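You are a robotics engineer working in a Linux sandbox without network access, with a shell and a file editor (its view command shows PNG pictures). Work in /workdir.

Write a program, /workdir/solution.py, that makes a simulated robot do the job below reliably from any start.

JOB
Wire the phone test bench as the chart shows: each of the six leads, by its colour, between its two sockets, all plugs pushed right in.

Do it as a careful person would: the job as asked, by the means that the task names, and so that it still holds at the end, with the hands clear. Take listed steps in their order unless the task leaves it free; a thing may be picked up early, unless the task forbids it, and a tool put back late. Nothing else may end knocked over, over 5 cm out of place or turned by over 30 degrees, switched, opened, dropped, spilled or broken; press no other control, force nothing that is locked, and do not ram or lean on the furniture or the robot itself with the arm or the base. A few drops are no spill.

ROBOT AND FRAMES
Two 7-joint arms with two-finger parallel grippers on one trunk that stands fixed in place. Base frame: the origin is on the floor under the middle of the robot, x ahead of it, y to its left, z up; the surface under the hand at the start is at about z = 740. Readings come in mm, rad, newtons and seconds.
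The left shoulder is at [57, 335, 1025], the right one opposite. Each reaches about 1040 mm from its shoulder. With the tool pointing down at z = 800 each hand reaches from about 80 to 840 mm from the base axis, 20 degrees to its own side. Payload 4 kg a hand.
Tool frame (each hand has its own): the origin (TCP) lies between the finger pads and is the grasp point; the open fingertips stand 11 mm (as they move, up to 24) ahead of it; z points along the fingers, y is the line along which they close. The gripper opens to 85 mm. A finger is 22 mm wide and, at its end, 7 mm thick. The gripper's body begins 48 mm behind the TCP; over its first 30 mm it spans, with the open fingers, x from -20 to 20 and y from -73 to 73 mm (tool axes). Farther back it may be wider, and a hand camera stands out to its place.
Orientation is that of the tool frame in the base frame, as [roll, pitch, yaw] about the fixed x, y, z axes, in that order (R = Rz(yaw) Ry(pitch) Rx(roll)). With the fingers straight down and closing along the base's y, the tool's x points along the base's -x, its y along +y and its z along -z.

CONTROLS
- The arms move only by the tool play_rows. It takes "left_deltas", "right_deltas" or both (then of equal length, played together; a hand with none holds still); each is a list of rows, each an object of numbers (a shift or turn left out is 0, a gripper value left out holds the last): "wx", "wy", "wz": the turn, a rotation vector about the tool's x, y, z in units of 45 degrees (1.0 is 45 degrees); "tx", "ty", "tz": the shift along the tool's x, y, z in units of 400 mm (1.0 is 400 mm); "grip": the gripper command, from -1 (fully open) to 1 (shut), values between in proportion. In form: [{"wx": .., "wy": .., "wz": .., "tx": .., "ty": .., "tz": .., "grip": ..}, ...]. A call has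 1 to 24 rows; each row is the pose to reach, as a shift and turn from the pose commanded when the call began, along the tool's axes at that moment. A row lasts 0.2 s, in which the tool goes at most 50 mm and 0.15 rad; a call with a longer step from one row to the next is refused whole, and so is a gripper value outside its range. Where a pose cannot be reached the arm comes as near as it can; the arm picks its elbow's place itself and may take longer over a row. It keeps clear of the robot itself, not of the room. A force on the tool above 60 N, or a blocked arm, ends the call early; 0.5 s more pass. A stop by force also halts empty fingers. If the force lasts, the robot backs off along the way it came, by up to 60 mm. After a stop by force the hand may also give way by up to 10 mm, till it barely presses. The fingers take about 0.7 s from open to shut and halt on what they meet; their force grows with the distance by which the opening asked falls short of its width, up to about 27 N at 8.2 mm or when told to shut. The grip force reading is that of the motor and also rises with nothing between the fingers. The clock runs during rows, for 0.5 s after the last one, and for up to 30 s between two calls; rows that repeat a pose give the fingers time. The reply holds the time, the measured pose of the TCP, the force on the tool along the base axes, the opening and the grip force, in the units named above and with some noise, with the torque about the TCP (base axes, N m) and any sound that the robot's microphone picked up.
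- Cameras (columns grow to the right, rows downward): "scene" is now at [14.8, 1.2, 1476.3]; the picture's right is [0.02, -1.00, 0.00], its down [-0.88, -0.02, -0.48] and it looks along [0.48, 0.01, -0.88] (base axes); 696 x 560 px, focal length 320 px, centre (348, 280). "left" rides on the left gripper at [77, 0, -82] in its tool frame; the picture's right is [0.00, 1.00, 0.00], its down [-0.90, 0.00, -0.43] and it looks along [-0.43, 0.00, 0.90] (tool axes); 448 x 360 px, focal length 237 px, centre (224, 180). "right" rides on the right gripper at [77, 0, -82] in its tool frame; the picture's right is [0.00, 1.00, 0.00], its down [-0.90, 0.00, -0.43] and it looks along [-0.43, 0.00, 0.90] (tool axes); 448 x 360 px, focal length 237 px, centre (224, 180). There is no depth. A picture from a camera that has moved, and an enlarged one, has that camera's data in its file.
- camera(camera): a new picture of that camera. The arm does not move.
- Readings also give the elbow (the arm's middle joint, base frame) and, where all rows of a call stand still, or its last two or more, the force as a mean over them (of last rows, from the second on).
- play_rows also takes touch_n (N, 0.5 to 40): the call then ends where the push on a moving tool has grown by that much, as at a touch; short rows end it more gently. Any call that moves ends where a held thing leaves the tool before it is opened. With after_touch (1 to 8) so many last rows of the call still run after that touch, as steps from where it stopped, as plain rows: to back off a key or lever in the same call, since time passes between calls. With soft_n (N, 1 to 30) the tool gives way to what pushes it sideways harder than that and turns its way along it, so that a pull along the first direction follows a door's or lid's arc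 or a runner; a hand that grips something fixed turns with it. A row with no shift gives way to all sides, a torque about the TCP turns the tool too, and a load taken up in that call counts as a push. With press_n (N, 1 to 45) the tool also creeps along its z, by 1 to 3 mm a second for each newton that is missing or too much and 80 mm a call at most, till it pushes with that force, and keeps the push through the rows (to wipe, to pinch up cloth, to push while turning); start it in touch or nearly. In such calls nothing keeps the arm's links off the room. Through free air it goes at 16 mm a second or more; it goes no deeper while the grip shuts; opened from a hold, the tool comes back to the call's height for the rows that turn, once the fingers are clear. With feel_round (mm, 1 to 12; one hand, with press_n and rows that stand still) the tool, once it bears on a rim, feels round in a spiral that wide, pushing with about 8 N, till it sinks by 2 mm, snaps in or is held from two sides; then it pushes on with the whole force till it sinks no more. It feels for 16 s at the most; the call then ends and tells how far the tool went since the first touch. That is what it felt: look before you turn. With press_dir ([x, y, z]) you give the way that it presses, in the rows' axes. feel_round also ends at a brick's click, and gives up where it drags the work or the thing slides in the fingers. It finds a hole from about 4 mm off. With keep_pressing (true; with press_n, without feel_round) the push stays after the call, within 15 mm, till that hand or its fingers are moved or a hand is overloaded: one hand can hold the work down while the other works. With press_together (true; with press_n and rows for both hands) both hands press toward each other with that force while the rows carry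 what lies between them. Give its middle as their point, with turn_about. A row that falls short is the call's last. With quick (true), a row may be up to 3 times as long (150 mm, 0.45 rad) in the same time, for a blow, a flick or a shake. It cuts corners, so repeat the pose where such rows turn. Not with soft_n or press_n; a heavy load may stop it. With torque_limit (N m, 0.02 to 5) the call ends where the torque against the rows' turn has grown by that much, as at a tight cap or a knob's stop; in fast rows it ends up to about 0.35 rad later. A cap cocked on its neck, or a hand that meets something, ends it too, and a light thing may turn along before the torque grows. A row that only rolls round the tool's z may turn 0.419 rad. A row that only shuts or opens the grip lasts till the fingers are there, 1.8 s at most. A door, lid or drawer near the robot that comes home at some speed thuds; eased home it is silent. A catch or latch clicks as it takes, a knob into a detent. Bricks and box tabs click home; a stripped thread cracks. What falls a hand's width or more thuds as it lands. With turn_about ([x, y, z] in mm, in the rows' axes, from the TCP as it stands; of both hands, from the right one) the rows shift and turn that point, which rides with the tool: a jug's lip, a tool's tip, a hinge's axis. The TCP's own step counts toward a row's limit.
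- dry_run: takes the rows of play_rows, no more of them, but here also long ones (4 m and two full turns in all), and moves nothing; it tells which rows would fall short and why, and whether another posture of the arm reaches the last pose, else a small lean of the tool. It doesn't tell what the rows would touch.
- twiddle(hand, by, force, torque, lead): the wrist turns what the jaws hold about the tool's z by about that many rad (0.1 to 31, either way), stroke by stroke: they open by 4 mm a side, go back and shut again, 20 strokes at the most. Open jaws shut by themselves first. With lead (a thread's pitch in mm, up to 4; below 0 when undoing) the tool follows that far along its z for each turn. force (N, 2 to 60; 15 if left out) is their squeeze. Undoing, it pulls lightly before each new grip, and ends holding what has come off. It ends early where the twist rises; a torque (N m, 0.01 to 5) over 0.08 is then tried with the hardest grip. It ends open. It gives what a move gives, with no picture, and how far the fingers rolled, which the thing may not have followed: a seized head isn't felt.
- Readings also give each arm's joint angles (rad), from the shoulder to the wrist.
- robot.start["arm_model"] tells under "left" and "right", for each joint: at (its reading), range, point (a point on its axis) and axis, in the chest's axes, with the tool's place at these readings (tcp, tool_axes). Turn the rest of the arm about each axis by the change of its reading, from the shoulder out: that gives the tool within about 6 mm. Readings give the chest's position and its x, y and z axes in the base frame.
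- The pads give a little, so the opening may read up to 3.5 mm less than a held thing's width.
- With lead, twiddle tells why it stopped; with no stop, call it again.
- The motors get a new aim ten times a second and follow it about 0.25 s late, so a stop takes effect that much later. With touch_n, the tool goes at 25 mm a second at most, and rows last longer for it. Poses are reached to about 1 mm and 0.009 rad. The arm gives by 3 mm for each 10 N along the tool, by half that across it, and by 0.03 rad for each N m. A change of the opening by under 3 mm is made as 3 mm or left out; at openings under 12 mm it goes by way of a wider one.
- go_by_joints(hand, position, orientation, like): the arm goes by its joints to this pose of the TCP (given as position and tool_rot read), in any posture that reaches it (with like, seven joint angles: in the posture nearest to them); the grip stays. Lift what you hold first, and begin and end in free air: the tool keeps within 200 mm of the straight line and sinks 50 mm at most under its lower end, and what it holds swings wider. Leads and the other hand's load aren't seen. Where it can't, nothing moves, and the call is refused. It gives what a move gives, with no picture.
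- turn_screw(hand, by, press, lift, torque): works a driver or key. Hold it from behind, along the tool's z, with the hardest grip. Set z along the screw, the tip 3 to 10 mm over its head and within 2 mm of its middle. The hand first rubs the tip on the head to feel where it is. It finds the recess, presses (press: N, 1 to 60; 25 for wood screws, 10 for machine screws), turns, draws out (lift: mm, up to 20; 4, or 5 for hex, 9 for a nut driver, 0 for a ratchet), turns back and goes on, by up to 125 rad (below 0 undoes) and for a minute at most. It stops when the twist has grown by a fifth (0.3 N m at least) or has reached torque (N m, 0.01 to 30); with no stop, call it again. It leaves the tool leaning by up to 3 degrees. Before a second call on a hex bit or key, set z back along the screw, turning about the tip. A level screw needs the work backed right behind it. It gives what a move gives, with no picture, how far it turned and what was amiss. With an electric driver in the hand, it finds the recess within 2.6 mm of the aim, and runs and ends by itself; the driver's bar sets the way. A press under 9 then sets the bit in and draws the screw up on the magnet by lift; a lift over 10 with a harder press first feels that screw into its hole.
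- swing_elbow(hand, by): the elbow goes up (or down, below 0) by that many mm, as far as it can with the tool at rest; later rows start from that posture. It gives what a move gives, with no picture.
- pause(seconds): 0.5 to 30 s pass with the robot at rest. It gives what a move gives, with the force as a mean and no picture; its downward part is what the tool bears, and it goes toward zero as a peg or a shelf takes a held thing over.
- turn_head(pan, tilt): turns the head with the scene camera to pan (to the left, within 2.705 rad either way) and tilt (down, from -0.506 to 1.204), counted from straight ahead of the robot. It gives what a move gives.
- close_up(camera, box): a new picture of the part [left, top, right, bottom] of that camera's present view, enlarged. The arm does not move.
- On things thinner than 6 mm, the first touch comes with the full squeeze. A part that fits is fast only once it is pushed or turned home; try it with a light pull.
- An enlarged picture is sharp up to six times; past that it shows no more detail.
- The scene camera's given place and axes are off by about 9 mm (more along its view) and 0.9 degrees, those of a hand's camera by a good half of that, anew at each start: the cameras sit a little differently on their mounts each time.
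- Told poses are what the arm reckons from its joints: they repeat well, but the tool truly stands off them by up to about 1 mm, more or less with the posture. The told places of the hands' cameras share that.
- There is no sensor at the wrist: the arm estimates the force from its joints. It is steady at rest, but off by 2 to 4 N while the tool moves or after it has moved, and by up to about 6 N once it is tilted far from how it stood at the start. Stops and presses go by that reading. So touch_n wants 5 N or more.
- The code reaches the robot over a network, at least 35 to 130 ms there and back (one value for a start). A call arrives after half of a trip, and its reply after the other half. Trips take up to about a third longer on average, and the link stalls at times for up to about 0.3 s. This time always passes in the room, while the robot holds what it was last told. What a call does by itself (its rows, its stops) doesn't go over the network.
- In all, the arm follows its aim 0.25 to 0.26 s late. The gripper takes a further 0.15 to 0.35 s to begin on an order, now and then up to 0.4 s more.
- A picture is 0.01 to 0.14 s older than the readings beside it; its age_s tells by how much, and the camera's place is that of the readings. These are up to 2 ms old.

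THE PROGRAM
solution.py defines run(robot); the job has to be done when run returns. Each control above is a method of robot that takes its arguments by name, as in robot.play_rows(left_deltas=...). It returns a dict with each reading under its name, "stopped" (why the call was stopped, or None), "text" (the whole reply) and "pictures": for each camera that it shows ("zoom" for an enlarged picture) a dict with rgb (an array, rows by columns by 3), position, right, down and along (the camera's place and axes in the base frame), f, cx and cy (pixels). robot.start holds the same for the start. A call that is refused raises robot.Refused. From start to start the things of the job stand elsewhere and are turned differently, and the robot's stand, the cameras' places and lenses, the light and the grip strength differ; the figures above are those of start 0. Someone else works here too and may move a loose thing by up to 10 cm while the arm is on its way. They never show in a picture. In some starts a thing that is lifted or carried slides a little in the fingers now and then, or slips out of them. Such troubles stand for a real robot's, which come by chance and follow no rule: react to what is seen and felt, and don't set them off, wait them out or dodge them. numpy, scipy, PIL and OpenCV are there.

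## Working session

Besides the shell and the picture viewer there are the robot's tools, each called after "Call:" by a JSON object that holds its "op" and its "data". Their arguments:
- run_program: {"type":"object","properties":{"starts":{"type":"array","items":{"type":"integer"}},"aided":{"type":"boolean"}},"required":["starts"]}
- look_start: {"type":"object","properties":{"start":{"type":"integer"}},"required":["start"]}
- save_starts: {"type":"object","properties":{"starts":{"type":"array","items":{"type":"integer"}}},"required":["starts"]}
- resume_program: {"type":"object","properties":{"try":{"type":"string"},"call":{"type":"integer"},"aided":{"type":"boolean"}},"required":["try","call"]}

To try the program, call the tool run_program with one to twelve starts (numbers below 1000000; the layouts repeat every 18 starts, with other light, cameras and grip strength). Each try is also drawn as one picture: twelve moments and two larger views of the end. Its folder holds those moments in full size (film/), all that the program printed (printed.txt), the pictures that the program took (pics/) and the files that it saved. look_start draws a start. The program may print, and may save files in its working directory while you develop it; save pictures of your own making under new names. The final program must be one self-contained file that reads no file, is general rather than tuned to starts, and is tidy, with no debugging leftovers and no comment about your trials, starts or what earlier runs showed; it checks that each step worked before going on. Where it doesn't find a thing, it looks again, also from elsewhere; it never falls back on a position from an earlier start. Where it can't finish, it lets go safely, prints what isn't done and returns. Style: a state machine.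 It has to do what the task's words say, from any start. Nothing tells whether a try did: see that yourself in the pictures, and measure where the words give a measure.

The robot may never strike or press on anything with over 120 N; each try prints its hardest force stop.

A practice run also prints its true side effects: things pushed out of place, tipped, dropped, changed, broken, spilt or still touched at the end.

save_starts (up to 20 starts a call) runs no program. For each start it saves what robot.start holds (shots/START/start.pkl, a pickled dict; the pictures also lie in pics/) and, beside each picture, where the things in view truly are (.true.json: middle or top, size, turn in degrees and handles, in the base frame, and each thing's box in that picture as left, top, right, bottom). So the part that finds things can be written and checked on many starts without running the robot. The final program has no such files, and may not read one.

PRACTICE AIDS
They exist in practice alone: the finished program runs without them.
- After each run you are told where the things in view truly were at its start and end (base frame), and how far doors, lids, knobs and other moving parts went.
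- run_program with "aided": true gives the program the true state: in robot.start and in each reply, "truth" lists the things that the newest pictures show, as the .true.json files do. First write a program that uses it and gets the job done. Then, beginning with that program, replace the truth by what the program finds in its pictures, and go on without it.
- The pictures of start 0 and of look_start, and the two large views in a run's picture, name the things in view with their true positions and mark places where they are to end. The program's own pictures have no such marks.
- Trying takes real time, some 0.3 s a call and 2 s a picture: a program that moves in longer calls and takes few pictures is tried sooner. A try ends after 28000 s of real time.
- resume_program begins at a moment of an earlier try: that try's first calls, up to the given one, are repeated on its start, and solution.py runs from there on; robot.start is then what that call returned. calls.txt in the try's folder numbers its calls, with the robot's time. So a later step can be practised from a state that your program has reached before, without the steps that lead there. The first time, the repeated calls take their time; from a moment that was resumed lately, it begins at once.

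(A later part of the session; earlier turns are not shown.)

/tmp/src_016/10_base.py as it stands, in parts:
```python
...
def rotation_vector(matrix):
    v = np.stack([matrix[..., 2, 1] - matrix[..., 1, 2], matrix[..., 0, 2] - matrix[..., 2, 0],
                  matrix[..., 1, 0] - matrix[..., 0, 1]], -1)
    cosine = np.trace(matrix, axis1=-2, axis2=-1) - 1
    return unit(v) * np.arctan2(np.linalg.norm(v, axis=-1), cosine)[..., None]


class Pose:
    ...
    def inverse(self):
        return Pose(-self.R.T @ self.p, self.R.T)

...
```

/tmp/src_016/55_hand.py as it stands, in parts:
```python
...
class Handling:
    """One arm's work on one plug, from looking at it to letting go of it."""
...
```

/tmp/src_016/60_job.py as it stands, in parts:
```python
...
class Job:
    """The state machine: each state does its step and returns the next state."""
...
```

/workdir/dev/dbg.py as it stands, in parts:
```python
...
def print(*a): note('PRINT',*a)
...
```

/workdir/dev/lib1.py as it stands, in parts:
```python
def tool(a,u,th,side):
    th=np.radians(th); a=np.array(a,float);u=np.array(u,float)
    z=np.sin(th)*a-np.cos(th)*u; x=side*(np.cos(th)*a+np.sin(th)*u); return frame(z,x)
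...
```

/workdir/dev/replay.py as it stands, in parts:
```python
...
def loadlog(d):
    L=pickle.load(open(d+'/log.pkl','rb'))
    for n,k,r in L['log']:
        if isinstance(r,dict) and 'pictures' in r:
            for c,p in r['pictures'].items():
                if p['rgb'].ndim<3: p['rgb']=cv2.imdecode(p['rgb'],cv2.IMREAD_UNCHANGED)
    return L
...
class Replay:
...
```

```bash
cd /workdir/dev; sed -n 85,130p src/40_plugs.py; sed -n 1,20p src/45_table.py; python3 sm.py 016
```

```text
        scale = self.picture.mm_per_pixel(pose.p)
        step = max(0.5 * scale, reach / 24)
        offsets = np.arange(-round(reach / step) - 5, round(reach / step) + 6) * step
        lines = self.picture.project(pose.at(points))[:, None] + normals[:, None] * offsets[:, None] / scale
        if not len(lines):
            return np.zeros(0), np.zeros(0), np.zeros((0, 6)), part
        tones, likeness = sample(self.tones, lines), sample(self.likeness, lines)
        change = np.linalg.norm(tones[:, 6:-4] - tones[:, 4:-6], axis=-1) / min(2 * step / scale, 3)
        inside, outside = likeness[:, :-10], likeness[:, 10:]
        fitting = np.where(part[:, None] == 0, (0.1 + inside) * (1.1 - outside), 0.6)
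        strength = np.sqrt(change) * fitting * np.exp(-0.5 * (offsets[5:-5] / (0.7 * reach)) ** 2)
        near = np.abs(np.arange(change.shape[1]) - strength.argmax(1)[:, None]) <= 3
        peak = np.maximum(change * near - 0.6 * (change * near).max(1, keepdims=True), 0) + 1e-9 * near
        clear = np.minimum(strength.max(1) / 0.45, 1)

        camera = self.picture.pose
        local = (pose.at(points) - camera.p) @ camera.R
        across = np.column_stack([normals, -(normals * local[:, :2]).sum(1) / local[:, 2]]) @ camera.R.T @ pose.R
        return peak @ offsets[5:-5] / peak.sum(1), clear, np.hstack([across, np.cross(points, across)]), part


def fit_plug(sights, kind, guess, spread, reaches, roll=0.0):
    """Fit a plug's outline to the pictures.

    The spread tells how far it may be from the guess: along its three axes (mm)
    and about them (degrees).  The plug is rolled by some degrees within its frame.
    Returns the pose, and the share of the body's outline that is found again in
    the pictures.
    """
    parts, pose = [part @ turn(X, roll).T for part in plug_parts(kind)], guess
    stiffness = np.diag(1 / np.r_[spread[:3], np.radians(spread[3:])] ** 2)
    for reach in reaches:
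        found, clear, slopes, part = (np.concatenate(c) for c in zip(*[s.edges(pose, parts, reach) for s in sights]))
        if len(found) < 8:
            return guess, 0.0
        away = guess.inverse() @ pose
        drift, step = np.r_[away.p, rotation_vector(away.R)], np.zeros(6)
        for tolerance in (0.5, 0.3, 0.2, 0.15):
            weights = clear / (1 + ((found - slopes @ step) / (tolerance * reach)) ** 2) ** 2 / (0.5 * reach) ** 2
            step = np.linalg.solve(slopes.T * weights @ slopes + stiffness,
                                   slopes.T @ (weights * found) - stiffness @ drift)
        pose = pose @ Pose(step[:3], Rotation.from_rotvec(step[3:]).as_matrix())
    agrees = clear * np.exp(-0.5 * ((found - slopes @ step) / (0.35 * reach)) ** 2)
    return pose, float(agrees[part == 0].sum() / max((part == 0).sum(), 8))
# ------------------------------------------------------- the table seen from above

Plug = namedtuple("Plug", "colour kind pose score")
PLAN_CORNER, PLAN_SIZE = np.array([TABLE_EDGE + 2, -600, 6]), (480, 1160)


def plug_stamp(outlines, colour):
    """Weights that add up to 1 on a plug whose body, tip and neck have these corners."""
    cells = np.moveaxis(np.mgrid[-35:36, -35:36], 0, -1)
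    body, tip, neck = (beyond_hull(cells, corners) for corners in outlines)
    around = (body > 0) & (body < 4) & (tip > 0) & (neck > 0)
    body, tip, neck = body < -0.5, (tip < 0) & (body > 0), (neck < -0.5) & (body > 0)
    metal = 0.0 if colour == "white" else -0.2
    return np.float32(sum(weight * area / max(area.sum(), 1)
                          for weight, area in ((0.8, body), (0.2, neck), (-0.8, around), (metal, tip))))


class Table:
    """A plan of the table from the head's camera, 1 mm to the cell, with the leads on it."""

# 016_start13
yel pho.plus r37 c2.0 (-58,-197,-85) @51 f0.92 p1(-1.0) P0.5/17N h-4.0/.43
yel met.out r45 c1.4 (-103,119,110) @96 HI f0.85 pi-0.17/0.52 p1(0.1) P-0.2/29N
red met.in l45 c1.2 (-98,62,-95) @150 f0.85 LAY(-154,210;0,0) tilt -2.0 11.4 10.8 p1(-2.4) P-0.2/16N
red sup.plus l30 c2.6 (-133,243,135) @200 f0.8 p1(-0.8) P-0.0/16N
whi sup.usb r45 c1.2 (-164,-26,85) @244 f0.95 p1(-1.3) P-0.5/16N h-5.4/.2
whi tes.in l45 c2.2 (-124,-166,-120) @290 f0.83 pi-0.12/0.38 !the fingers stand 17.6 mm apart on a plug of 16.0 mm 301
whi tes.in r30 c3.0 (-125,-166,-125) @309 f0.97 pi-0.13/0.52 h-4.0/.29 rim4.9 p1(0.2) P-0.1/15N
blu pho.usb r45 c1.4 (-130,-369,-95) @352 f0.84 h2.1/.4 rim-1.2 p1(-0.4) P1.1/16N
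blu tes.out r30 c2.6 (-91,-44,115) @395 f0.91 p1(-0.9) P-0.2/16N
gre sup.eart l45 c1.1 (-181,64,-95) @440 HI f0.88 h-3.2/.4 rim2.4 tilt -1.9 11.1 10.4 p1(-2.4) P-0.0/18N
gre ear.poin l30 c3.9 (-129,381,175) @484 f0.87 pi-0.24/0.52 tilt -1.4 11.3 10.7 p1(-2.0) P0.0/16N
bla sup.minu l45 c1.5 (-183,305,85) @529 f0.56 tilt -2.6 11.5 11.2 p2(-2.7) P0.2/18N
bla pho.minu r45 c1.8 (-218,-311,-105) @577 f0.61 z7.18 rim1.6 p1(0.2) P0.2/15N !END 12 1080.0 1959 cpu 38
  seen: pho.plu 0.1/.73, met.out -0.2/.58, met.in -0.4/.59, sup.plu 0.1/.67, sup.usb -0.0/.47, tes.in 0.2/.97, pho.usb 1.0/.83, tes.out 0.4/.69, sup.ear -0.6/.72, ear.poi -0.1/.63, sup.min -0.5/.62, pho.min 0.5/.7
# 016_start16
red met.in l45 c1.2 (-143,75,-105) @51 f0.93 LAY(-154,210;0,0) h-3.3/.49 rim2.9 tilt -1.1 11.1 10.3 p1(-1.9) P-0.4/16N
red sup.plus r37 c1.9 (-134,240,145) @100 f0.88 pi-0.12/0.65 h1.9/.6 tilt -1.6 11.2 10.5 p1(-2.2) P-0.1/17N
yel met.out r45 c1.3 (-105,209,100) @143 f0.94 h2.5/.52 LAY(-132,-280;0,-35) rim-1.1 tilt -1.3 11.2 10.2 p1(-2.0) P0.2/16N
yel pho.plus r45 c2.1 (-100,-290,-130) @191 f0.84 p1(-1.5) P0.3/17N
whi sup.usb r45 c1.4 (-167,5,85) @233 f0.97 h-4.2/.3 rim5.1 p1(-0.3) P-0.5/18N h-4.1/.25
whi tes.in l45 c1.3 (-108,-166,-120) @275 f0.84 pi-0.13/0.42 h-4.8/.5 h-2.7/.27 rim8.4 p2(-1.7) P-0.3/15N h-4.8/.23
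blu tes.out r45 c1.6 (-130,-50,105) @323 f0.73 h2.0/.55 LAY(-179,-335;0,-35) p1(-0.5) P-0.4/17N
blu pho.usb r53 c2.4 (-159,-359,-145) @369 HI f0.86 rim-1.5 p1(-0.4) P0.4/14N
gre sup.eart l45 c1.5 (-187,117,-90) @411 f0.89 p1(-1.0) P-0.1/18N
gre ear.poin l45 c2.6 (-123,380,160) @452 f0.84 p1(-1.2) P0.1/16N
bla sup.minu r45 c1.4 (-215,274,90) @493 f0.67 p1(-1.0) P-0.0/16N
bla pho.minu r45 c2.0 (-220,-312,-110) @536 f0.67 p1(-1.4) P-0.2/17N !END 12 994.4 1921 cpu 35
  seen: met.in -0.2/.61, sup.plu -0.8/.56, met.out -0.0/.46, pho.plu -0.8/.67, sup.usb 1.5/.27, tes.in -0.2/.93, tes.out -0.4/.66, pho.usb 0.1/.87, sup.ear -0.3/.64, ear.poi -0.1/.45, sup.min -0.4/.57, pho.min -0.1/.66
# 016_start3
red sup.plus r45 c1.2 (-130,281,90) @55 f0.92 LAY(-176,21;0,0) p1(-0.6) P-0.0/16N h-4.1/.34
red met.in l37 c1.8 (-120,14,-155) @103 HI f0.89 z10.31 !stop@113 !stop@1.5 p3(-0.1) P-3.3/27N h-3.9/.6
tug yellow right [-61.19 -87.72  24.3 ] 108 call 160 265.2 pinched 2.6
whi sup.usb l45 c1.2 (-180,-46,-95) @173 HI f0.7 !the white plug does not enter supply usb 243
yel pho.plus r45 c1.7 (-37,-174,-25) @256 f0.92 LAY(-169,27;0,0) h-3.5/.4 rim4.1 p1(0.4) P-0.0/17N
yel met.out r45 c1.3 (-160,74,120) @304 f0.95 p1(-0.1) P-0.4/17N
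blu tes.out r45 c1.4 (-113,58,95) @349 HI f0.78 p1(0.0) P-0.4/17N
blu pho.usb r45 c1.5 (-109,-354,-140) @393 HI f0.86 p3(1.4) P0.1/16N
whi sup.usb l45 c1.2 (-154,-34,-95) @441 f0.78 z8.08 replanned ('right', 53, 3.0565036397329806) !the white plug does not enter supply usb 516
whi sup.usb r45 c1.2 (-151,-6,90) @529 f0.9 z8.47 h-3.6/.41 rim3.3 p3(0.4) P-0.7/16N !stop@576 !stop@577 !wd !stop@578 !wd
whi tes.in l45 c1.4 (-157,-116,-125) @584 f0.84 p1(-0.3) P-0.7/16N h-4.6/.21
bla sup.minu l45 c1.7 (-129,307,55) @630 f0.6 p1(-0.7) P-0.4/17N
bla pho.minu r45 c1.9 (-216,-311,-105) @673 f0.62 p1(0.4) P-0.1/19N
gre sup.eart l45 c1.2 (-179,127,-85) @715 f0.88 p1(-0.9) P-0.2/16N h-3.6/.42
gre ear.poin l45 c2.6 (-125,379,165) @757 f0.88 p1(0.0) P-0.4/20N !END 12 1342.5 2863 cpu 43
  seen: sup.plu -0.4/.67, met.in 1.6/.71, pho.plu 0.1/.68, met.out 0.6/.66, tes.out -0.6/.74, pho.usb -0.4/.81, sup.usb -0.1/.45, tes.in 0.6/.91, sup.min -0.3/.65, pho.min 0.1/.49, sup.ear -0.3/.66, ear.poi 0.2/.49
# 016_start5
yel pho.plus l45 c1.3 (-88,-128,-90) @51 f0.91 LAY(-139,-17;0,35) h-3.3/.46 rim3.2 p1(-0.9) P-0.4/17N h-4.1/.5
yel met.out r45 c1.3 (-180,52,135) @102 HI f0.91 p1(-0.3) P0.0/16N
whi sup.usb r45 c1.7 (-176,18,90) @145 f0.88 p1(-0.2) P-0.4/17N
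whi tes.in l45 c1.3 (-90,-161,-115) @189 HI f0.89 h-3.9/.33 rim3.6 tilt -5.0 6.8 7.0 p4(-3.3) P-0.1/16N h-4.4/.32
tug blue right [ -62.7  -301.87   24.3 ] -96 call 246 410.6 pinched 2.8
blu tes.out l30 c2.6 (-53,-13,60) @259 f0.91 p2(-1.2) P-0.7/18N h-3.6/.59
unplug blue call 309 531.7 regrip 16.0 !PRINT there is no room to lay out the blue lead rim5.0 p1(0.0) P-2.2/22N h-5.0/.59
unplug blue call 352 618.1 regrip 16.0 h-3.8/.36 !PRINT there is no room to lay out the blue lead rim6.9 p1(-0.2) P-0.1/33N? h-2.9/.62 tilt -5 2.7 3.3 P3.7/37N? tilt 10 3.6 2.8 P2.3/37N? !the blue plug does not snap into tester out 431
red sup.plus r45 c1.3 (-203,362,105) @445 HI f0.94 p1(-0.2) P-0.4/15N
red met.in l45 c1.3 (-113,40,-95) @488 HI f0.75 !the red plug slipped out of the fingers 500
red met.in l45 c1.2 (-128,-7,-125) @508 f0.71 p1(-0.6) P-1.3/15N h-4.8/.46
gre ear.poin r45 c1.7 (-185,433,90) @553 f0.93 p1(-0.2) P-0.3/16N
gre sup.eart l30 c2.7 (-128,155,-150) @600 f0.83 pi-0.29/0.48 p1(-0.2) P0.1/16N
bla sup.minu r45 c1.3 (-128,258,110) @642 f0.66 p1(-0.8) P0.1/14N
bla pho.minu r45 c2.4 (-209,-313,-110) @686 f0.66 p6(-1.6) P-2.1/22N
blu pho.usb r61 c3.3 (-147,-365,-90) @744 f0.76 replanned ('right', 61, 3.3636862707316117) h2.8/.55 LAY(-179,-120;0,35) p1(0.0) P0.0/17N
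blu tes.out l37 c1.9 (-147,-116,-160) @793 f0.77 p7(-1.3) P-3.0/22N? h-5.1/.39 tilt -5 4.3 5.1 P3.1/36N? h-5.4/.71 tilt 10 8.2 6.6 P6.6/37N? !the blue plug does not snap into tester out 895 !stop@900 !stop@left !stop@left
unplug blue call 907 1499.1 regrip 12.8 LAY(-179,-120;0,-35) p1(0.2) P0.1/16N
blu tes.out l45 c1.3 (-129,-139,-140) @947 f0.88 h2.3/.53 p1(-0.5) P-0.7/17N !END 12 1653.2 3191 cpu 69
  seen: pho.plu -0.3/.66, met.out -0.2/.58, sup.usb 1.0/.35, tes.in 0.1/.82, sup.plu -0.3/.66, met.in 0.2/.32, ear.poi 0.2/.52, sup.ear 0.3/.58, sup.min -0.4/.66, pho.min -0.2/.59, pho.usb -0.4/.82, tes.out 0.5/.72
```

```bash
cd /workdir/dev; for s in 3 5 13 16; do echo "== $s"; grep -h -E "  hold|  rim|^==" ../runs/016_start$s/notes.txt | sed -E 's/^  hold \[ *([-0-9.]+) +([-0-9.]+) +([-0-9.]+)[^]]*\] ([0-9.]+) ([0-9.]+) \[[^]]*\]/ h \1 \2 \3 s\4 g\5/; s/^(== [a-z]+ [a-z]+ [a-z]+).*/\1/' | head -44; done | cut -c1-140; cat replay.py; cat setup.py
```

```text
== 3
== red supply plus
 h -1. -0.26 -0.01 s0.39 g11.2 [(-1.0, 0.39), (4.1, 0.23), (-3.8, 0.42), (8.5, 0.23)]
 h -0.03 -0.1 -0.02 s0.25 g10.9 [(-0.0, 0.25), (4.3, 0.16), (-3.5, 0.15), (8.0, 0.15)]
  rim 0.08 [ 0.2 -1.6  7.6]
 h -4.14 -0.47 -0. s0.34 g10.9 [(-0.3, 0.26), (5.1, 0.19), (-4.1, 0.34), (8.2, 0.24)]
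== red meter in
 h 0.86 -0.12 -0. s0.53 g12.9 [(0.9, 0.53), (4.4, 0.37), (-4.6, 0.43), (7.9, 0.31)]
 h -0.06 0.77 -0.01 s0.4 g12.9 [(-0.1, 0.4), (4.5, 0.28), (-3.4, 0.19), (8.5, 0.25)]
  rim -0.31 [2.  1.2 4.6]
 h -3.89 -0.75 0. s0.6 g12.9 [(-1.7, 0.55), (3.7, 0.44), (-3.9, 0.6), (7.7, 0.39)]
== tug yellow right
== white supply usb
 h 0.55 0.65 0. s0.4 g15.8 [(0.5, 0.4), (4.2, 0.23), (-4.7, 0.39), (8.3, 0.18)]
 h -0.13 -0.32 -0. s0.27 g15.8 [(-0.1, 0.27), (4.1, 0.24), (-5.1, 0.23), (8.3, 0.23)]
  rim -0.1 [1.  0.5 7.1]
== yellow phone plus
 h -1.24 0.22 -0.02 s0.56 g12.9 [(-1.2, 0.56), (4.2, 0.37), (-3.3, 0.44), (7.7, 0.34)]
 h -3.49 0.39 -0. s0.4 g12.9 [(-0.0, 0.32), (3.9, 0.2), (-3.5, 0.4), (8.4, 0.22)]
  rim 4.13 [-1.1 -1.5  5.6]
 h 0.39 0.1 0. s0.48 g12.9 [(0.4, 0.48), (3.2, 0.38), (-3.6, 0.42), (7.7, 0.33)]
== yellow meter out
 h -0.21 -0.24 -0.01 s0.3 g10.9 [(-0.2, 0.3), (4.6, 0.2), (-3.9, 0.11), (8.2, 0.2)]
 h 0.28 -0.04 -0.02 s0.36 g11.2 [(0.3, 0.36), (4.6, 0.26), (-3.6, 0.16), (8.4, 0.21)]
  rim 0.42 [-1.5 -3.1  7.7]
 h 0.2 0.23 0. s0.41 g10.9 [(0.2, 0.41), (3.5, 0.34), (-3.3, 0.29), (8.4, 0.34)]
== blue tester out
 h -0.55 -0.21 -0.02 s0.41 g15.8 [(-0.6, 0.41), (4.2, 0.28), (-3.9, 0.25), (7.4, 0.28)]
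 h 0.09 -0.22 -0.03 s0.47 g15.8 [(0.1, 0.47), (3.7, 0.26), (-3.0, 0.21), (8.7, 0.25)]
  rim 0.95 [ 0.3 -2.   8.2]
 h -0.98 -0.08 -0.01 s0.57 g15.8 [(-1.0, 0.57), (4.8, 0.38), (-4.2, 0.41), (7.7, 0.36)]
== blue phone usb
 h 0.68 -0.59 -0.01 s0.53 g13.2 [(0.7, 0.53), (3.8, 0.42), (-5.1, 0.35), (8.4, 0.34)]
 h 0.56 -0.1 -0.01 s0.51 g13.2 [(0.6, 0.51), (3.2, 0.37), (-3.5, 0.38), (8.4, 0.26)]
  rim 0.47 [-1.4 -1.3  8.2]
 h -0.29 0.2 -0.02 s0.5 g13.2 [(-0.3, 0.5), (4.1, 0.35), (-4.0, 0.42), (8.7, 0.31)]
== white supply usb
 h 0.23 0.21 0. s0.49 g9.2 [(0.2, 0.49), (3.0, 0.44), (-4.4, 0.45), (7.6, 0.36)]
 h 0. 0.04 0. s0.31 g8.9 [(0.0, 0.31), (4.0, 0.24), (-4.4, 0.33), (7.6, 0.25)]
  rim 0.73 [-1.7 -3.   6. ]
== white supply usb
 h -3.57 -0.69 -0. s0.41 g8.9 [(-1.0, 0.31), (3.6, 0.35), (-3.6, 0.41), (7.8, 0.25)]
 h 0.71 0.77 0. s0.3 g9.2 [(0.7, 0.3), (2.7, 0.3), (-4.1, 0.17), (7.3, 0.19)]
  rim 3.29 [-2.3 -3.5  9.1]
 h -0.14 0.17 -0. s0.24 g8.9 [(-0.1, 0.24), (3.9, 0.2), (-2.5, 0.24), (7.9, 0.21)]
== 5
== yellow phone plus
 h 0.36 -0.97 -0.02 s0.72 g10.8 [(0.4, 0.72), (4.6, 0.51), (-4.4, 0.58), (8.4, 0.42)]
 h -3.33 0.39 0. s0.46 g11.2 [(0.0, 0.35), (3.9, 0.28), (-3.3, 0.46), (8.3, 0.32)]
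  rim 3.16 [-2.   2.2  9.2]
 h -4.14 0.01 -0. s0.5 g10.8 [(-0.1, 0.36), (3.0, 0.31), (-4.1, 0.5), (7.5, 0.28)]
== yellow meter out
 h -0.26 -1.21 0.01 s0.45 g10.8 [(-0.3, 0.45), (3.9, 0.31), (-4.3, 0.3), (8.4, 0.23)]
 h 0.07 -0.71 0.01 s0.42 g10.8 [(0.1, 0.42), (4.5, 0.3), (-3.2, 0.33), (7.9, 0.28)]
  rim -0.85 [-0.5  1.   4.3]
 h 0.48 0.33 0.01 s0.48 g10.8 [(0.5, 0.48), (3.8, 0.36), (-3.4, 0.39), (8.2, 0.34)]
== white supply usb
 h -0.22 -1.49 -0. s0.35 g16.0 [(-0.2, 0.35), (3.9, 0.15), (-4.0, 0.24), (8.2, 0.28)]
 h 0.07 -0.09 -0.02 s0.26 g16.0 [(0.1, 0.26), (4.5, 0.21), (-3.1, 0.22), (8.4, 0.22)]
  rim -0.77 [-0.3  1.2  4.5]
 h 0.04 0.21 0. s0.23 g16.0 [(0.0, 0.23), (4.3, 0.18), (-4.7, 0.27), (7.7, 0.2)]
== white tester in
 h 0.87 -0.82 -0.01 s0.56 g16.0 [(0.9, 0.56), (3.9, 0.35), (-4.4, 0.32), (7.8, 0.31)]
 h -3.92 -0.29 -0.01 s0.33 g16.0 [(0.0, 0.27), (4.2, 0.26), (-3.9, 0.33), (7.7, 0.27)]
  rim 3.65 [-2.8  2.5  5. ]
 h -4.4 -0.07 -0.02 s0.32 g16.0 [(-0.0, 0.21), (3.6, 0.17), (-4.4, 0.32), (9.4, 0.14)]
== tug blue right
== blue tester out
 h 0.58 -1.51 0.01 s0.62 g16.0 [(0.6, 0.62), (4.0, 0.41), (-3.1, 0.41), (8.2, 0.27)]
 h 0.24 -0.03 -0.02 s0.51 g16.0 [(0.2, 0.51), (4.0, 0.36), (-4.4, 0.36), (8.7, 0.3)]
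  rim -0.27 [-2.   1.8  6.3]
 h -3.63 0.71 -0.01 s0.59 g16.0 [(-0.5, 0.53), (4.6, 0.29), (-3.6, 0.59), (8.5, 0.27)]
== unplug blue call
 h -0.48 0.06 -0. s0.59 g16.0 [(-0.5, 0.59), (3.6, 0.56), (-5.4, 0.35), (8.5, 0.26)]
 h -0.31 0.01 -0. s0.39 g16.0 [(-0.3, 0.39), (4.3, 0.37), (-5.0, 0.33), (7.9, 0.28)]
 h -0.04 0.02 -0. s0.4 g16.0 [(-0.0, 0.4), (4.6, 0.35), (-4.7, 0.34), (7.8, 0.26)]
  rim 5.0 [-2.5  3.6  5.5]
 h -4.99 -0.07 -0. s0.59 g16.0 [(0.0, 0.42), (3.8, 0.36), (-5.0, 0.59), (7.7, 0.3)]
== unplug blue call
 h -0.25 0.08 -0. s0.58 g16.0 [(-0.3, 0.58), (3.1, 0.58), (-5.2, 0.34), (7.4, 0.42)]
 h -3.82 0.04 -0. s0.36 g16.0 [(-0.4, 0.16), (3.0, 0.24), (-3.8, 0.36), (8.1, 0.36)]
 h -0.24 -0.01 -0. s0.36 g16.0 [(-0.2, 0.36), (3.3, 0.41), (-2.6, 0.31), (6.8, 0.21)]
  rim 6.92 [-5.2  3.1  7.9]
 h -2.89 -0.11 -0.02 s0.62 g16.0 [(-0.5, 0.49), (4.3, 0.41), (-2.9, 0.62), (8.3, 0.33)]
 h -0.05 -0.05 -0.01 s0.61 g16.0 [(-0.1, 0.61), (3.8, 0.4), (-4.4, 0.38), (7.6, 0.34)]
 h -0.19 0.15 -0.01 s0.65 g16.0 [(-0.2, 0.65), (4.1, 0.45), (-5.2, 0.18), (8.2, 0.4)]
== red supply plus
 h -0.17 -1.74 0.01 s0.52 g10.8 [(-0.2, 0.52), (3.6, 0.37), (-3.3, 0.29), (8.1, 0.25)]
 h -0.06 -0.11 0.01 s0.41 g10.8 [(-0.1, 0.41), (4.2, 0.29), (-3.5, 0.31), (7.6, 0.3)]
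  rim -0.56 [-0.3 -1.3  3.6]
== 13
== yellow phone plus
 h -1.47 0.73 0. s0.62 g11.1 [(-1.5, 0.62), (3.3, 0.45), (-3.9, 0.53), (7.5, 0.37)]
 h -0.06 0.7 -0.02 s0.38 g10.8 [(-0.1, 0.38), (4.0, 0.33), (-3.5, 0.22), (8.1, 0.18)]
  rim 0.96 [-2.4  1.2  9.4]
 h -4.01 0.35 -0.01 s0.43 g10.8 [(-0.1, 0.31), (3.6, 0.37), (-4.0, 0.43), (7.7, 0.3)]
== yellow meter out
 h 0.79 0.95 0. s0.55 g11.1 [(0.8, 0.55), (3.8, 0.42), (-3.1, 0.4), (7.7, 0.37)]
 h -0.19 -0.13 -0.02 s0.58 g11.1 [(-0.2, 0.58), (4.1, 0.41), (-3.5, 0.49), (8.0, 0.36)]
  rim 0.57 [-1.6  1.5  5.2]
 h 0.06 -0.19 0. s0.53 g10.8 [(0.1, 0.53), (3.6, 0.36), (-3.8, 0.52), (7.7, 0.31)]
== red meter in
 h 0.56 1.02 0.01 s0.67 g11.1 [(0.6, 0.67), (3.8, 0.53), (-4.4, 0.56), (8.1, 0.45)]
 h 0.03 0.12 -0.01 s0.47 g11.1 [(0.0, 0.47), (3.3, 0.23), (-3.8, 0.38), (8.1, 0.24)]
  rim -0.41 [-2.3 -1.2  3.4]
 h 0.47 -0.33 -0. s0.6 g10.8 [(0.5, 0.6), (3.9, 0.55), (-3.9, 0.54), (7.8, 0.2)]
== red supply plus
 h 0.78 0.99 -0.01 s0.52 g10.8 [(0.8, 0.52), (4.1, 0.35), (-4.2, 0.41), (7.3, 0.28)]
 h -0.03 0.15 -0. s0.3 g10.8 [(-0.0, 0.3), (3.5, 0.19), (-2.8, 0.33), (7.9, 0.17)]
  rim -0.37 [-1.1 -0.8  2.7]
 h 0.4 -0.16 -0.02 s0.42 g10.8 [(0.4, 0.42), (4.5, 0.25), (-3.8, 0.4), (8.4, 0.23)]
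== white supply usb
 h -0.33 0.78 0.01 s0.59 g15.9 [(-0.3, 0.59), (4.2, 0.39), (-3.1, 0.4), (7.6, 0.33)]
 h 0.02 0.16 -0.01 s0.18 g15.9 [(0.0, 0.18), (4.3, 0.17), (-3.9, 0.15), (8.4, 0.14)]
  rim 0.55 [-1.4  1.1  5.9]
 h -5.4 0.65 -0.01 s0.2 g15.9 [(0.2, 0.08), (3.9, 0.11), (-5.4, 0.2), (8.2, 0.12)]
== white tester in
== white tester in
 h 0.06 0.45 0.01 s0.57 g17.3 [(0.1, 0.57), (3.3, 0.42), (-3.5, 0.46), (7.4, 0.3)]
 h -3.99 0.18 0. s0.29 g15.9 [(-0.1, 0.16), (4.0, 0.22), (-4.0, 0.29), (6.9, 0.2)]
  rim 4.89 [-2.   1.6  6.5]
 h 0.23 0.01 0. s0.18 g15.9 [(0.2, 0.18), (4.1, 0.15), (-5.0, 0.21), (7.5, 0.14)]
== blue phone usb
 h -0.79 0.6 -0.02 s0.59 g12.7 [(-0.8, 0.59), (4.1, 0.41), (-3.0, 0.47), (8.2, 0.34)]
 h 2.06 0.04 -0.01 s0.4 g13.2 [(-0.0, 0.25), (2.1, 0.4), (-3.6, 0.38), (8.1, 0.31)]
  rim -1.22 [0.3 0.6 4.8]
 h -0.68 -0.02 -0. s0.56 g12.7 [(-0.7, 0.56), (4.4, 0.39), (-5.3, 0.4), (8.0, 0.34)]
== blue tester out
 h 0.15 1.19 -0.03 s0.42 g15.9 [(0.1, 0.42), (3.8, 0.36), (-4.2, 0.42), (8.2, 0.29)]
 h -0.06 -0.14 0.01 s0.27 g15.9 [(-0.1, 0.27), (4.0, 0.13), (-4.6, 0.08), (9.1, 0.12)]
  rim 0.63 [-1.8  1.4  8.8]
 h 0.01 -0.4 -0.01 s0.55 g15.9 [(0.0, 0.55), (3.9, 0.21), (-4.3, 0.45), (7.8, 0.21)]
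== green supply earth
 h 1.3 0.87 0.01 s0.62 g11.1 [(1.3, 0.62), (3.5, 0.47), (-4.1, 0.47), (8.1, 0.41)]
 h -3.23 0.02 0.01 s0.4 g11.1 [(0.1, 0.26), (3.8, 0.16), (-3.2, 0.4), (7.9, 0.19)]
== 16
== red meter in
 h 0.68 0.22 -0.01 s0.64 g10.8 [(0.7, 0.64), (3.9, 0.47), (-3.9, 0.55), (7.6, 0.41)]
 h -3.27 -0.04 -0. s0.49 g10.8 [(0.0, 0.43), (4.2, 0.41), (-3.3, 0.49), (7.9, 0.37)]
  rim 2.88 [-3.   1.2 12.3]
 h 0.35 0.15 0. s0.6 g10.8 [(0.4, 0.6), (3.7, 0.5), (-4.0, 0.52), (7.7, 0.41)]
== red supply plus
 h 1.92 0.51 0. s0.6 g11.2 [(1.9, 0.6), (2.1, 0.61), (-3.5, 0.49), (8.1, 0.41)]
 h -0.06 -0.06 -0.01 s0.53 g11.2 [(-0.1, 0.53), (3.7, 0.37), (-3.8, 0.45), (8.4, 0.3)]
  rim -0.49 [0.7 1.8 6. ]
 h 0.44 -0.22 -0. s0.49 g11.2 [(0.4, 0.49), (3.6, 0.43), (-3.8, 0.46), (7.8, 0.26)]
== yellow meter out
 h 2.49 0.87 -0.02 s0.52 g10.8 [(1.0, 0.37), (2.5, 0.52), (-3.9, 0.43), (7.7, 0.39)]
 h 0.19 0.02 -0. s0.38 g10.8 [(0.2, 0.38), (3.7, 0.29), (-3.6, 0.18), (8.0, 0.3)]
  rim -1.06 [-0.7  0.9  3.9]
 h 0.88 -0.18 -0.01 s0.46 g10.8 [(0.9, 0.46), (4.4, 0.38), (-4.5, 0.37), (7.7, 0.38)]
== yellow phone plus
 h -0.12 0.91 -0.02 s0.58 g10.8 [(-0.1, 0.58), (3.8, 0.42), (-3.8, 0.44), (7.7, 0.39)]
 h -0.15 -0.11 -0.01 s0.5 g10.8 [(-0.2, 0.5), (2.9, 0.31), (-3.7, 0.37), (8.1, 0.28)]
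  rim -0.82 [-2.   2.5  6.9]
 h 0.95 0.06 0. s0.51 g10.8 [(1.0, 0.51), (3.8, 0.43), (-4.2, 0.39), (7.9, 0.42)]
== white supply usb
 h 1.32 0.5 0. s0.42 g15.8 [(1.3, 0.42), (2.7, 0.4), (-5.7, 0.32), (7.8, 0.29)]
 h -4.23 -0.03 -0.01 s0.3 g15.8 [(1.4, 0.15), (2.9, 0.19), (-4.2, 0.3), (8.1, 0.16)]
  rim 5.1 [-1.5  0.9  6.7]
 h -4.12 0.02 -0. s0.25 g15.8 [(0.1, 0.18), (3.9, 0.19), (-4.1, 0.25), (8.1, 0.2)]
== white tester in
 h -4.85 -0.74 -0.01 s0.5 g15.8 [(-0.1, 0.17), (3.5, 0.49), (-4.8, 0.5), (7.7, 0.39)]
 h -2.67 -0.05 0.01 s0.27 g15.8 [(1.5, 0.14), (6.0, 0.25), (-2.7, 0.27), (8.1, 0.23)]
  rim 8.45 [-3.6  3.7 11.6]
 h -4.8 -0.04 0. s0.23 g15.8 [(-0.1, 0.16), (3.6, 0.14), (-4.8, 0.23), (8.8, 0.13)]
== blue tester out
 h 2.01 0.62 -0.02 s0.55 g16.6 [(2.0, 0.55), (2.0, 0.55), (-4.1, 0.41), (8.0, 0.38)]
 h 0.04 -0.09 -0.01 s0.57 g15.8 [(0.0, 0.57), (4.4, 0.31), (-3.9, 0.37), (7.8, 0.25)]
  rim -0.68 [2.1 2.3 5.2]
 h 0.55 -0.18 0. s0.59 g15.8 [(0.5, 0.59), (3.4, 0.44), (-4.2, 0.41), (9.4, 0.34)]
== blue phone usb
 h 0.4 1.33 -0.01 s0.71 g13.3 [(0.4, 0.71), (4.0, 0.55), (-5.0, 0.6), (8.0, 0.44)]
 h -0.08 -0.13 -0.02 s0.46 g13.3 [(-0.1, 0.46), (3.9, 0.33), (-5.5, 0.35), (9.1, 0.29)]
  rim -1.52 [-1.4  1.4  7.9]
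 h 1.48 0.24 0.02 s0.53 g13.3 [(1.5, 0.53), (3.5, 0.41), (-3.9, 0.42), (8.1, 0.29)]
== green supply earth
 h 0.57 -0.25 0.02 s0.35 g10.8 [(0.6, 0.35), (3.8, 0.25), (-3.9, 0.28), (7.3, 0.23)]
 h 0.05 0.25 -0.01 s0.46 g10.8 [(0.1, 0.46), (4.2, 0.42), (-3.5, 0.41), (7.4, 0.36)]
  rim -0.44 [-0.9  0.2  7.4]
import pickle,sys,glob,json,time
for f in sorted(glob.glob('/workdir/dev/src/*.py')):
    if 'NOEXEC' not in f: exec(compile(open(f).read(),f,'exec'))
np.set_printoptions(precision=2,suppress=True,linewidth=200)
def loadlog(d):
    L=pickle.load(open(d+'/log.pkl','rb'))
    for n,k,r in L['log']:
        if isinstance(r,dict) and 'pictures' in r:
            for c,p in r['pictures'].items():
                if p['rgb'].ndim<3: p['rgb']=cv2.imdecode(p['rgb'],cv2.IMREAD_UNCHANGED)
    return L
class Refused(Exception): pass
class Replay:
    Refused=Refused
    def __init__(s,L): s.start=L['start']; s.log=L['log']; s.i=0
    def __getattr__(s,name):
        def call(**k):
            n,kk,r=s.log[s.i]; s.i+=1
            assert n==name,(s.i,n,name)
            if isinstance(r,str): raise Refused(r)
            return r
        return call
def save(f,im): cv2.imwrite(f,np.ascontiguousarray(np.asarray(im).clip(0,255).astype(np.uint8)[...,::-1] if im.ndim==3 else np.asarray(im).clip(0,255).astype(np.uint8)))
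exec(open('t6.py').read().split("for s in range(18)")[0])
def put(a,q):
    p,R=a.chain.forward(q)[:2]
    a.reading=dict(a.reading,**{a.name+'_joint angles':q,a.name+'_position':p,a.name+'_tool_rot':Rotation.from_matrix(R).as_euler('xyz')}); a.aim=a.pose
def note(*a): pass
def setup(s):
    d=data[s]; robot=Fake(d); robot.start=d['start']; J=Job(robot); J.bench=Bench(J.cameras); J.table=Table(J.cameras,J.bench); J.planner=Planner(J.arms,J.room,J.bench,J.table); J.cameras.error=d['error']; J.bench.origin=d['origin']
    J.table.look(); J.room.furnish(J.bench.origin,[])
    for a in J.arms: put(a,PARKING); a.parked=True
    return J
```

```bash
cd /workdir/dev; cat pv.py; python3 - <<'E'
exec(open('replay.py').read())
L=loadlog('../runs/016_start16')
print([ (i,k['camera']) for i,(n,k,r) in enumerate(L['log']) if n=='close_up' and 230<i<330])
E
```

```text
# python3 pv.py run idx idx ... : montage of the pictures at/after those log indices
exec(open('replay.py').read())
def pics(run,ids,cols=4,out='/tmp/a.png'):
    L=pickle.load(open(glob.glob('/workdir/runs/'+run)[0]+'/log.pkl','rb'))['log']; ims=[]
    for i in ids:
        n=1
        if isinstance(i,tuple): i,n=i
        while n:
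            if isinstance(L[i][2],dict) and L[i][0] in('close_up','camera'):
                c,p=list(L[i][2]['pictures'].items())[0]; im=cv2.imdecode(p['rgb'],cv2.IMREAD_UNCHANGED)
                if im.shape[1]==448: im=im[::-1,::-1]
                im=cv2.resize(im,(448,360),interpolation=cv2.INTER_AREA).copy(); cv2.putText(im,f'{run[-2:]}:{i}',(3,14),0,0.5,(255,0,255)); ims.append(im); n-=1
            i+=1
    return ims
def sheet(ims,cols=4,out='/tmp/a.png'):
    while len(ims)%cols: ims.append(ims[0]*0)
    save(out,np.vstack([np.hstack(ims[i:i+cols]) for i in range(0,len(ims),cols)]))
if __name__=='__main__':
    ims=[]
    for a in sys.argv[1:]:
        if 'start' in a: run=a
        else: ims+=pics(run,[tuple(map(int,a.split('+'))) if '+' in a else int(a)])
    sheet(ims)
[(231, 'scene'), (232, 'scene'), (236, 'right'), (238, 'right'), (241, 'right'), (245, 'right'), (249, 'right'), (250, 'right'), (266, 'right'), (272, 'scene'), (273, 'scene'), (274, 'scene'), (278, 'left'), (280, 'left'), (283, 'left'), (287, 'left'), (291, 'left'), (292, 'left'), (313, 'left'), (320, 'scene'), (321, 'scene'), (322, 'scene'), (326, 'right'), (328, 'right')]
```

```bash
cd /workdir/dev; python3 pv.py 016_start16 245 249 266 287 291 313 100+5 110+1
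```

```text
(no output)
```

View /tmp/a.png

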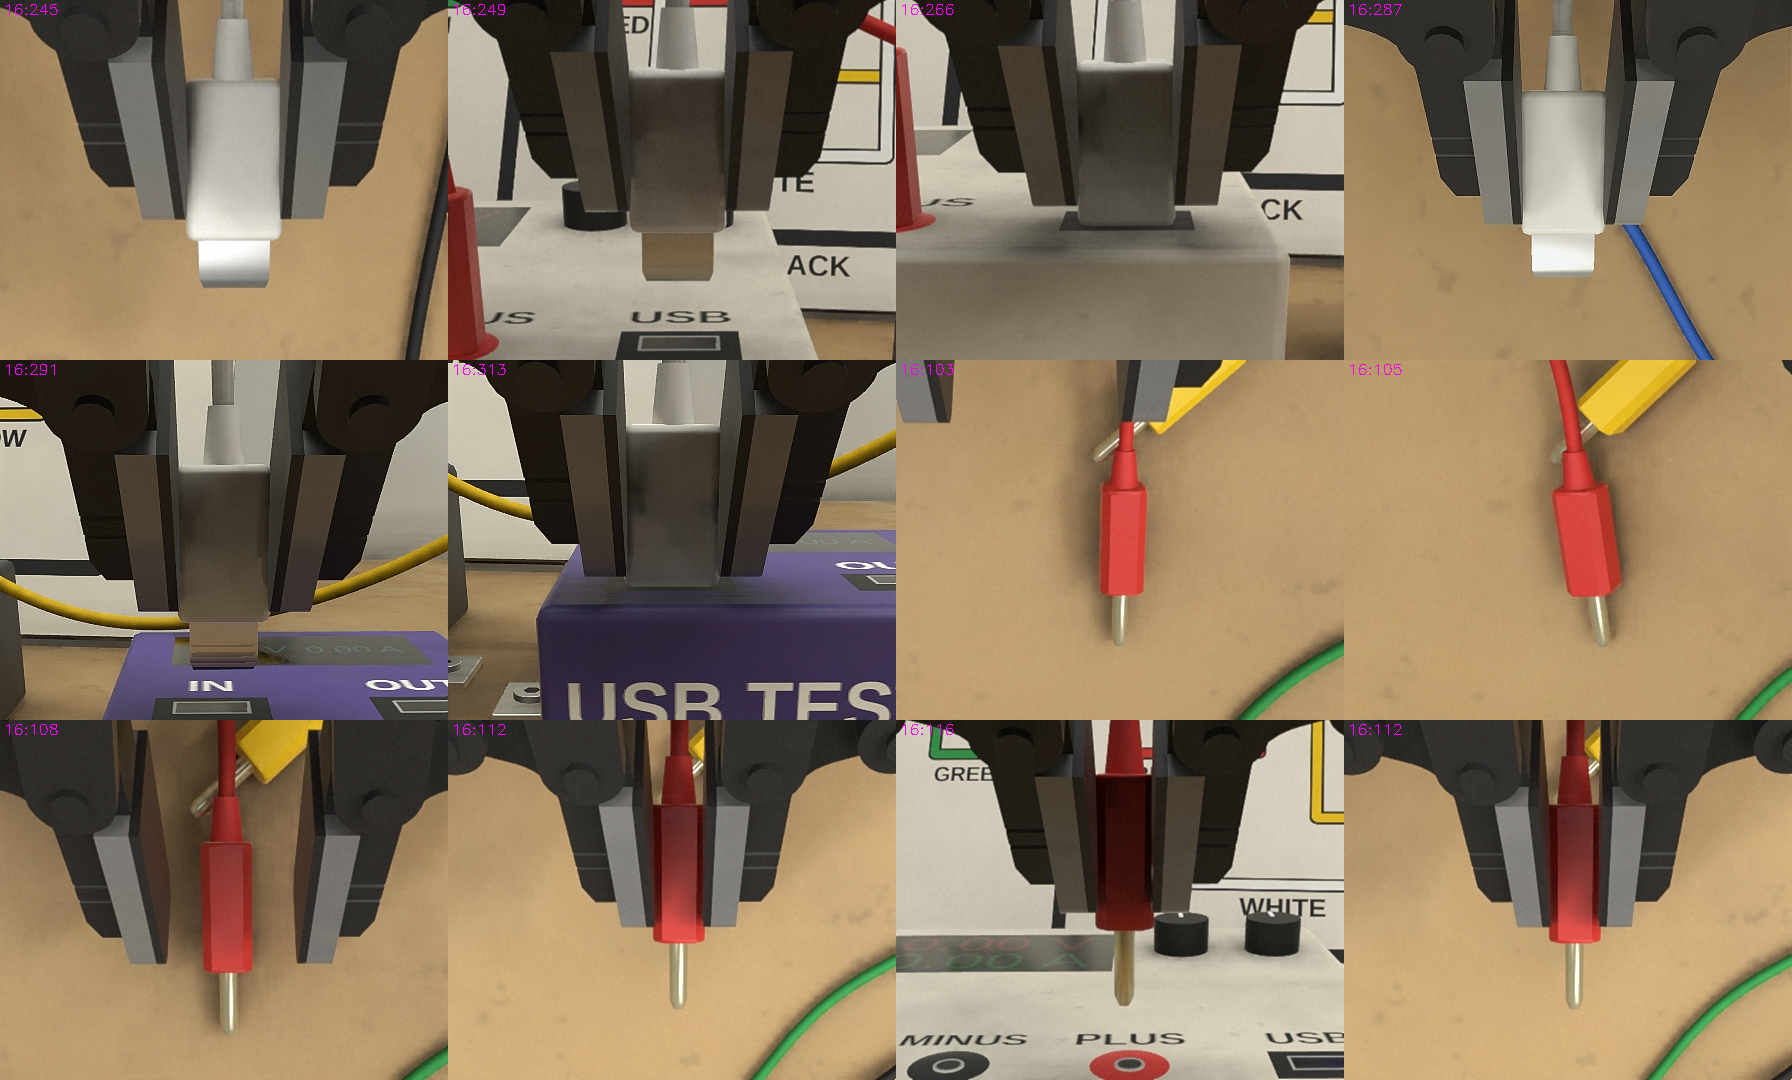

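```bash
cd /workdir/dev; ls /tmp/src_*  -d; cat > t20.py <<'E'
exec(open('replay.py').read())
def note(*a): pass
def rel(a,b):
    d=a.inverse()@b; return np.r_[d.p,np.degrees(rotation_vector(d.R))]
data=[]
oc=Handling.check_hold; osight=Handling.sight; orim=Handling.feel_rim; ogrip=Handling.grip
def sight(self,*a):
    r=osight(self,*a); self.last=r; return r
def grip(self,t):
    ogrip(self,t); self.held0=self.held; self.recs=[]
def check_hold(self):
    oc(self); s,tool=self.last
    rec=dict(run=run,i=R.i,pic=s.picture.data,err=self.arm.cameras.error[self.arm.name],gain=self.arm.cameras.gain[self.arm.name],tool=(tool.p,tool.R),held0=(self.held0.p,self.held0.R),kind=self.plug.kind,colour=self.plug.colour,roll=self.roll,width=self.width,true=None,stage=len(self.recs),gap=self.arm.gap)
    self.recs.append(rec); data.append(rec)
def feel_rim(self):
    orim(self); t=(self.held0.inverse()@self.held).p
    for r in self.recs[-2:]: r['true']=t
Handling.sight=sight; Handling.grip=grip; Handling.check_hold=check_hold; Handling.feel_rim=feel_rim
Job.verify=lambda self: None
for run in sys.argv[1:]:
    L=loadlog('../runs/'+run); R=Replay(L); R.clock=0
    try: job=Job(R); job.run(job.survey)
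    except Exception as e: print('ERR',run,R.i,repr(e))
    print(run,R.i,len(L['log']))
pickle.dump(data,open(f'/tmp/holds_{sys.argv[1]}.pkl','wb'))
E
(python3 t20.py 016_start3 016_start13 > /tmp/o1 2>&1 &  python3 t20.py 016_start5 016_start16 > /tmp/o2 2>&1; wait); cat /tmp/o1 /tmp/o2
```

```text
/tmp/src_014
/tmp/src_016
the white plug does not enter supply usb
the white plug does not enter supply usb
All twelve plugs are in.
016_start3 796 809
the fingers stand 17.6 mm apart on a plug of 16.0 mm
All twelve plugs are in.
016_start13 618 631
there is no room to lay out the blue lead
there is no room to lay out the blue lead
the blue plug does not snap into tester out
the red plug slipped out of the fingers
the blue plug does not snap into tester out
the left arm did not arrive: stopped in row 7 (left hand): the force on the tool changed by as much as was asked; the commanded pose now lies on the row's line, as far along as the tool got
All twelve plugs are in.
016_start5 988 1001
All twelve plugs are in.
016_start16 574 587
```

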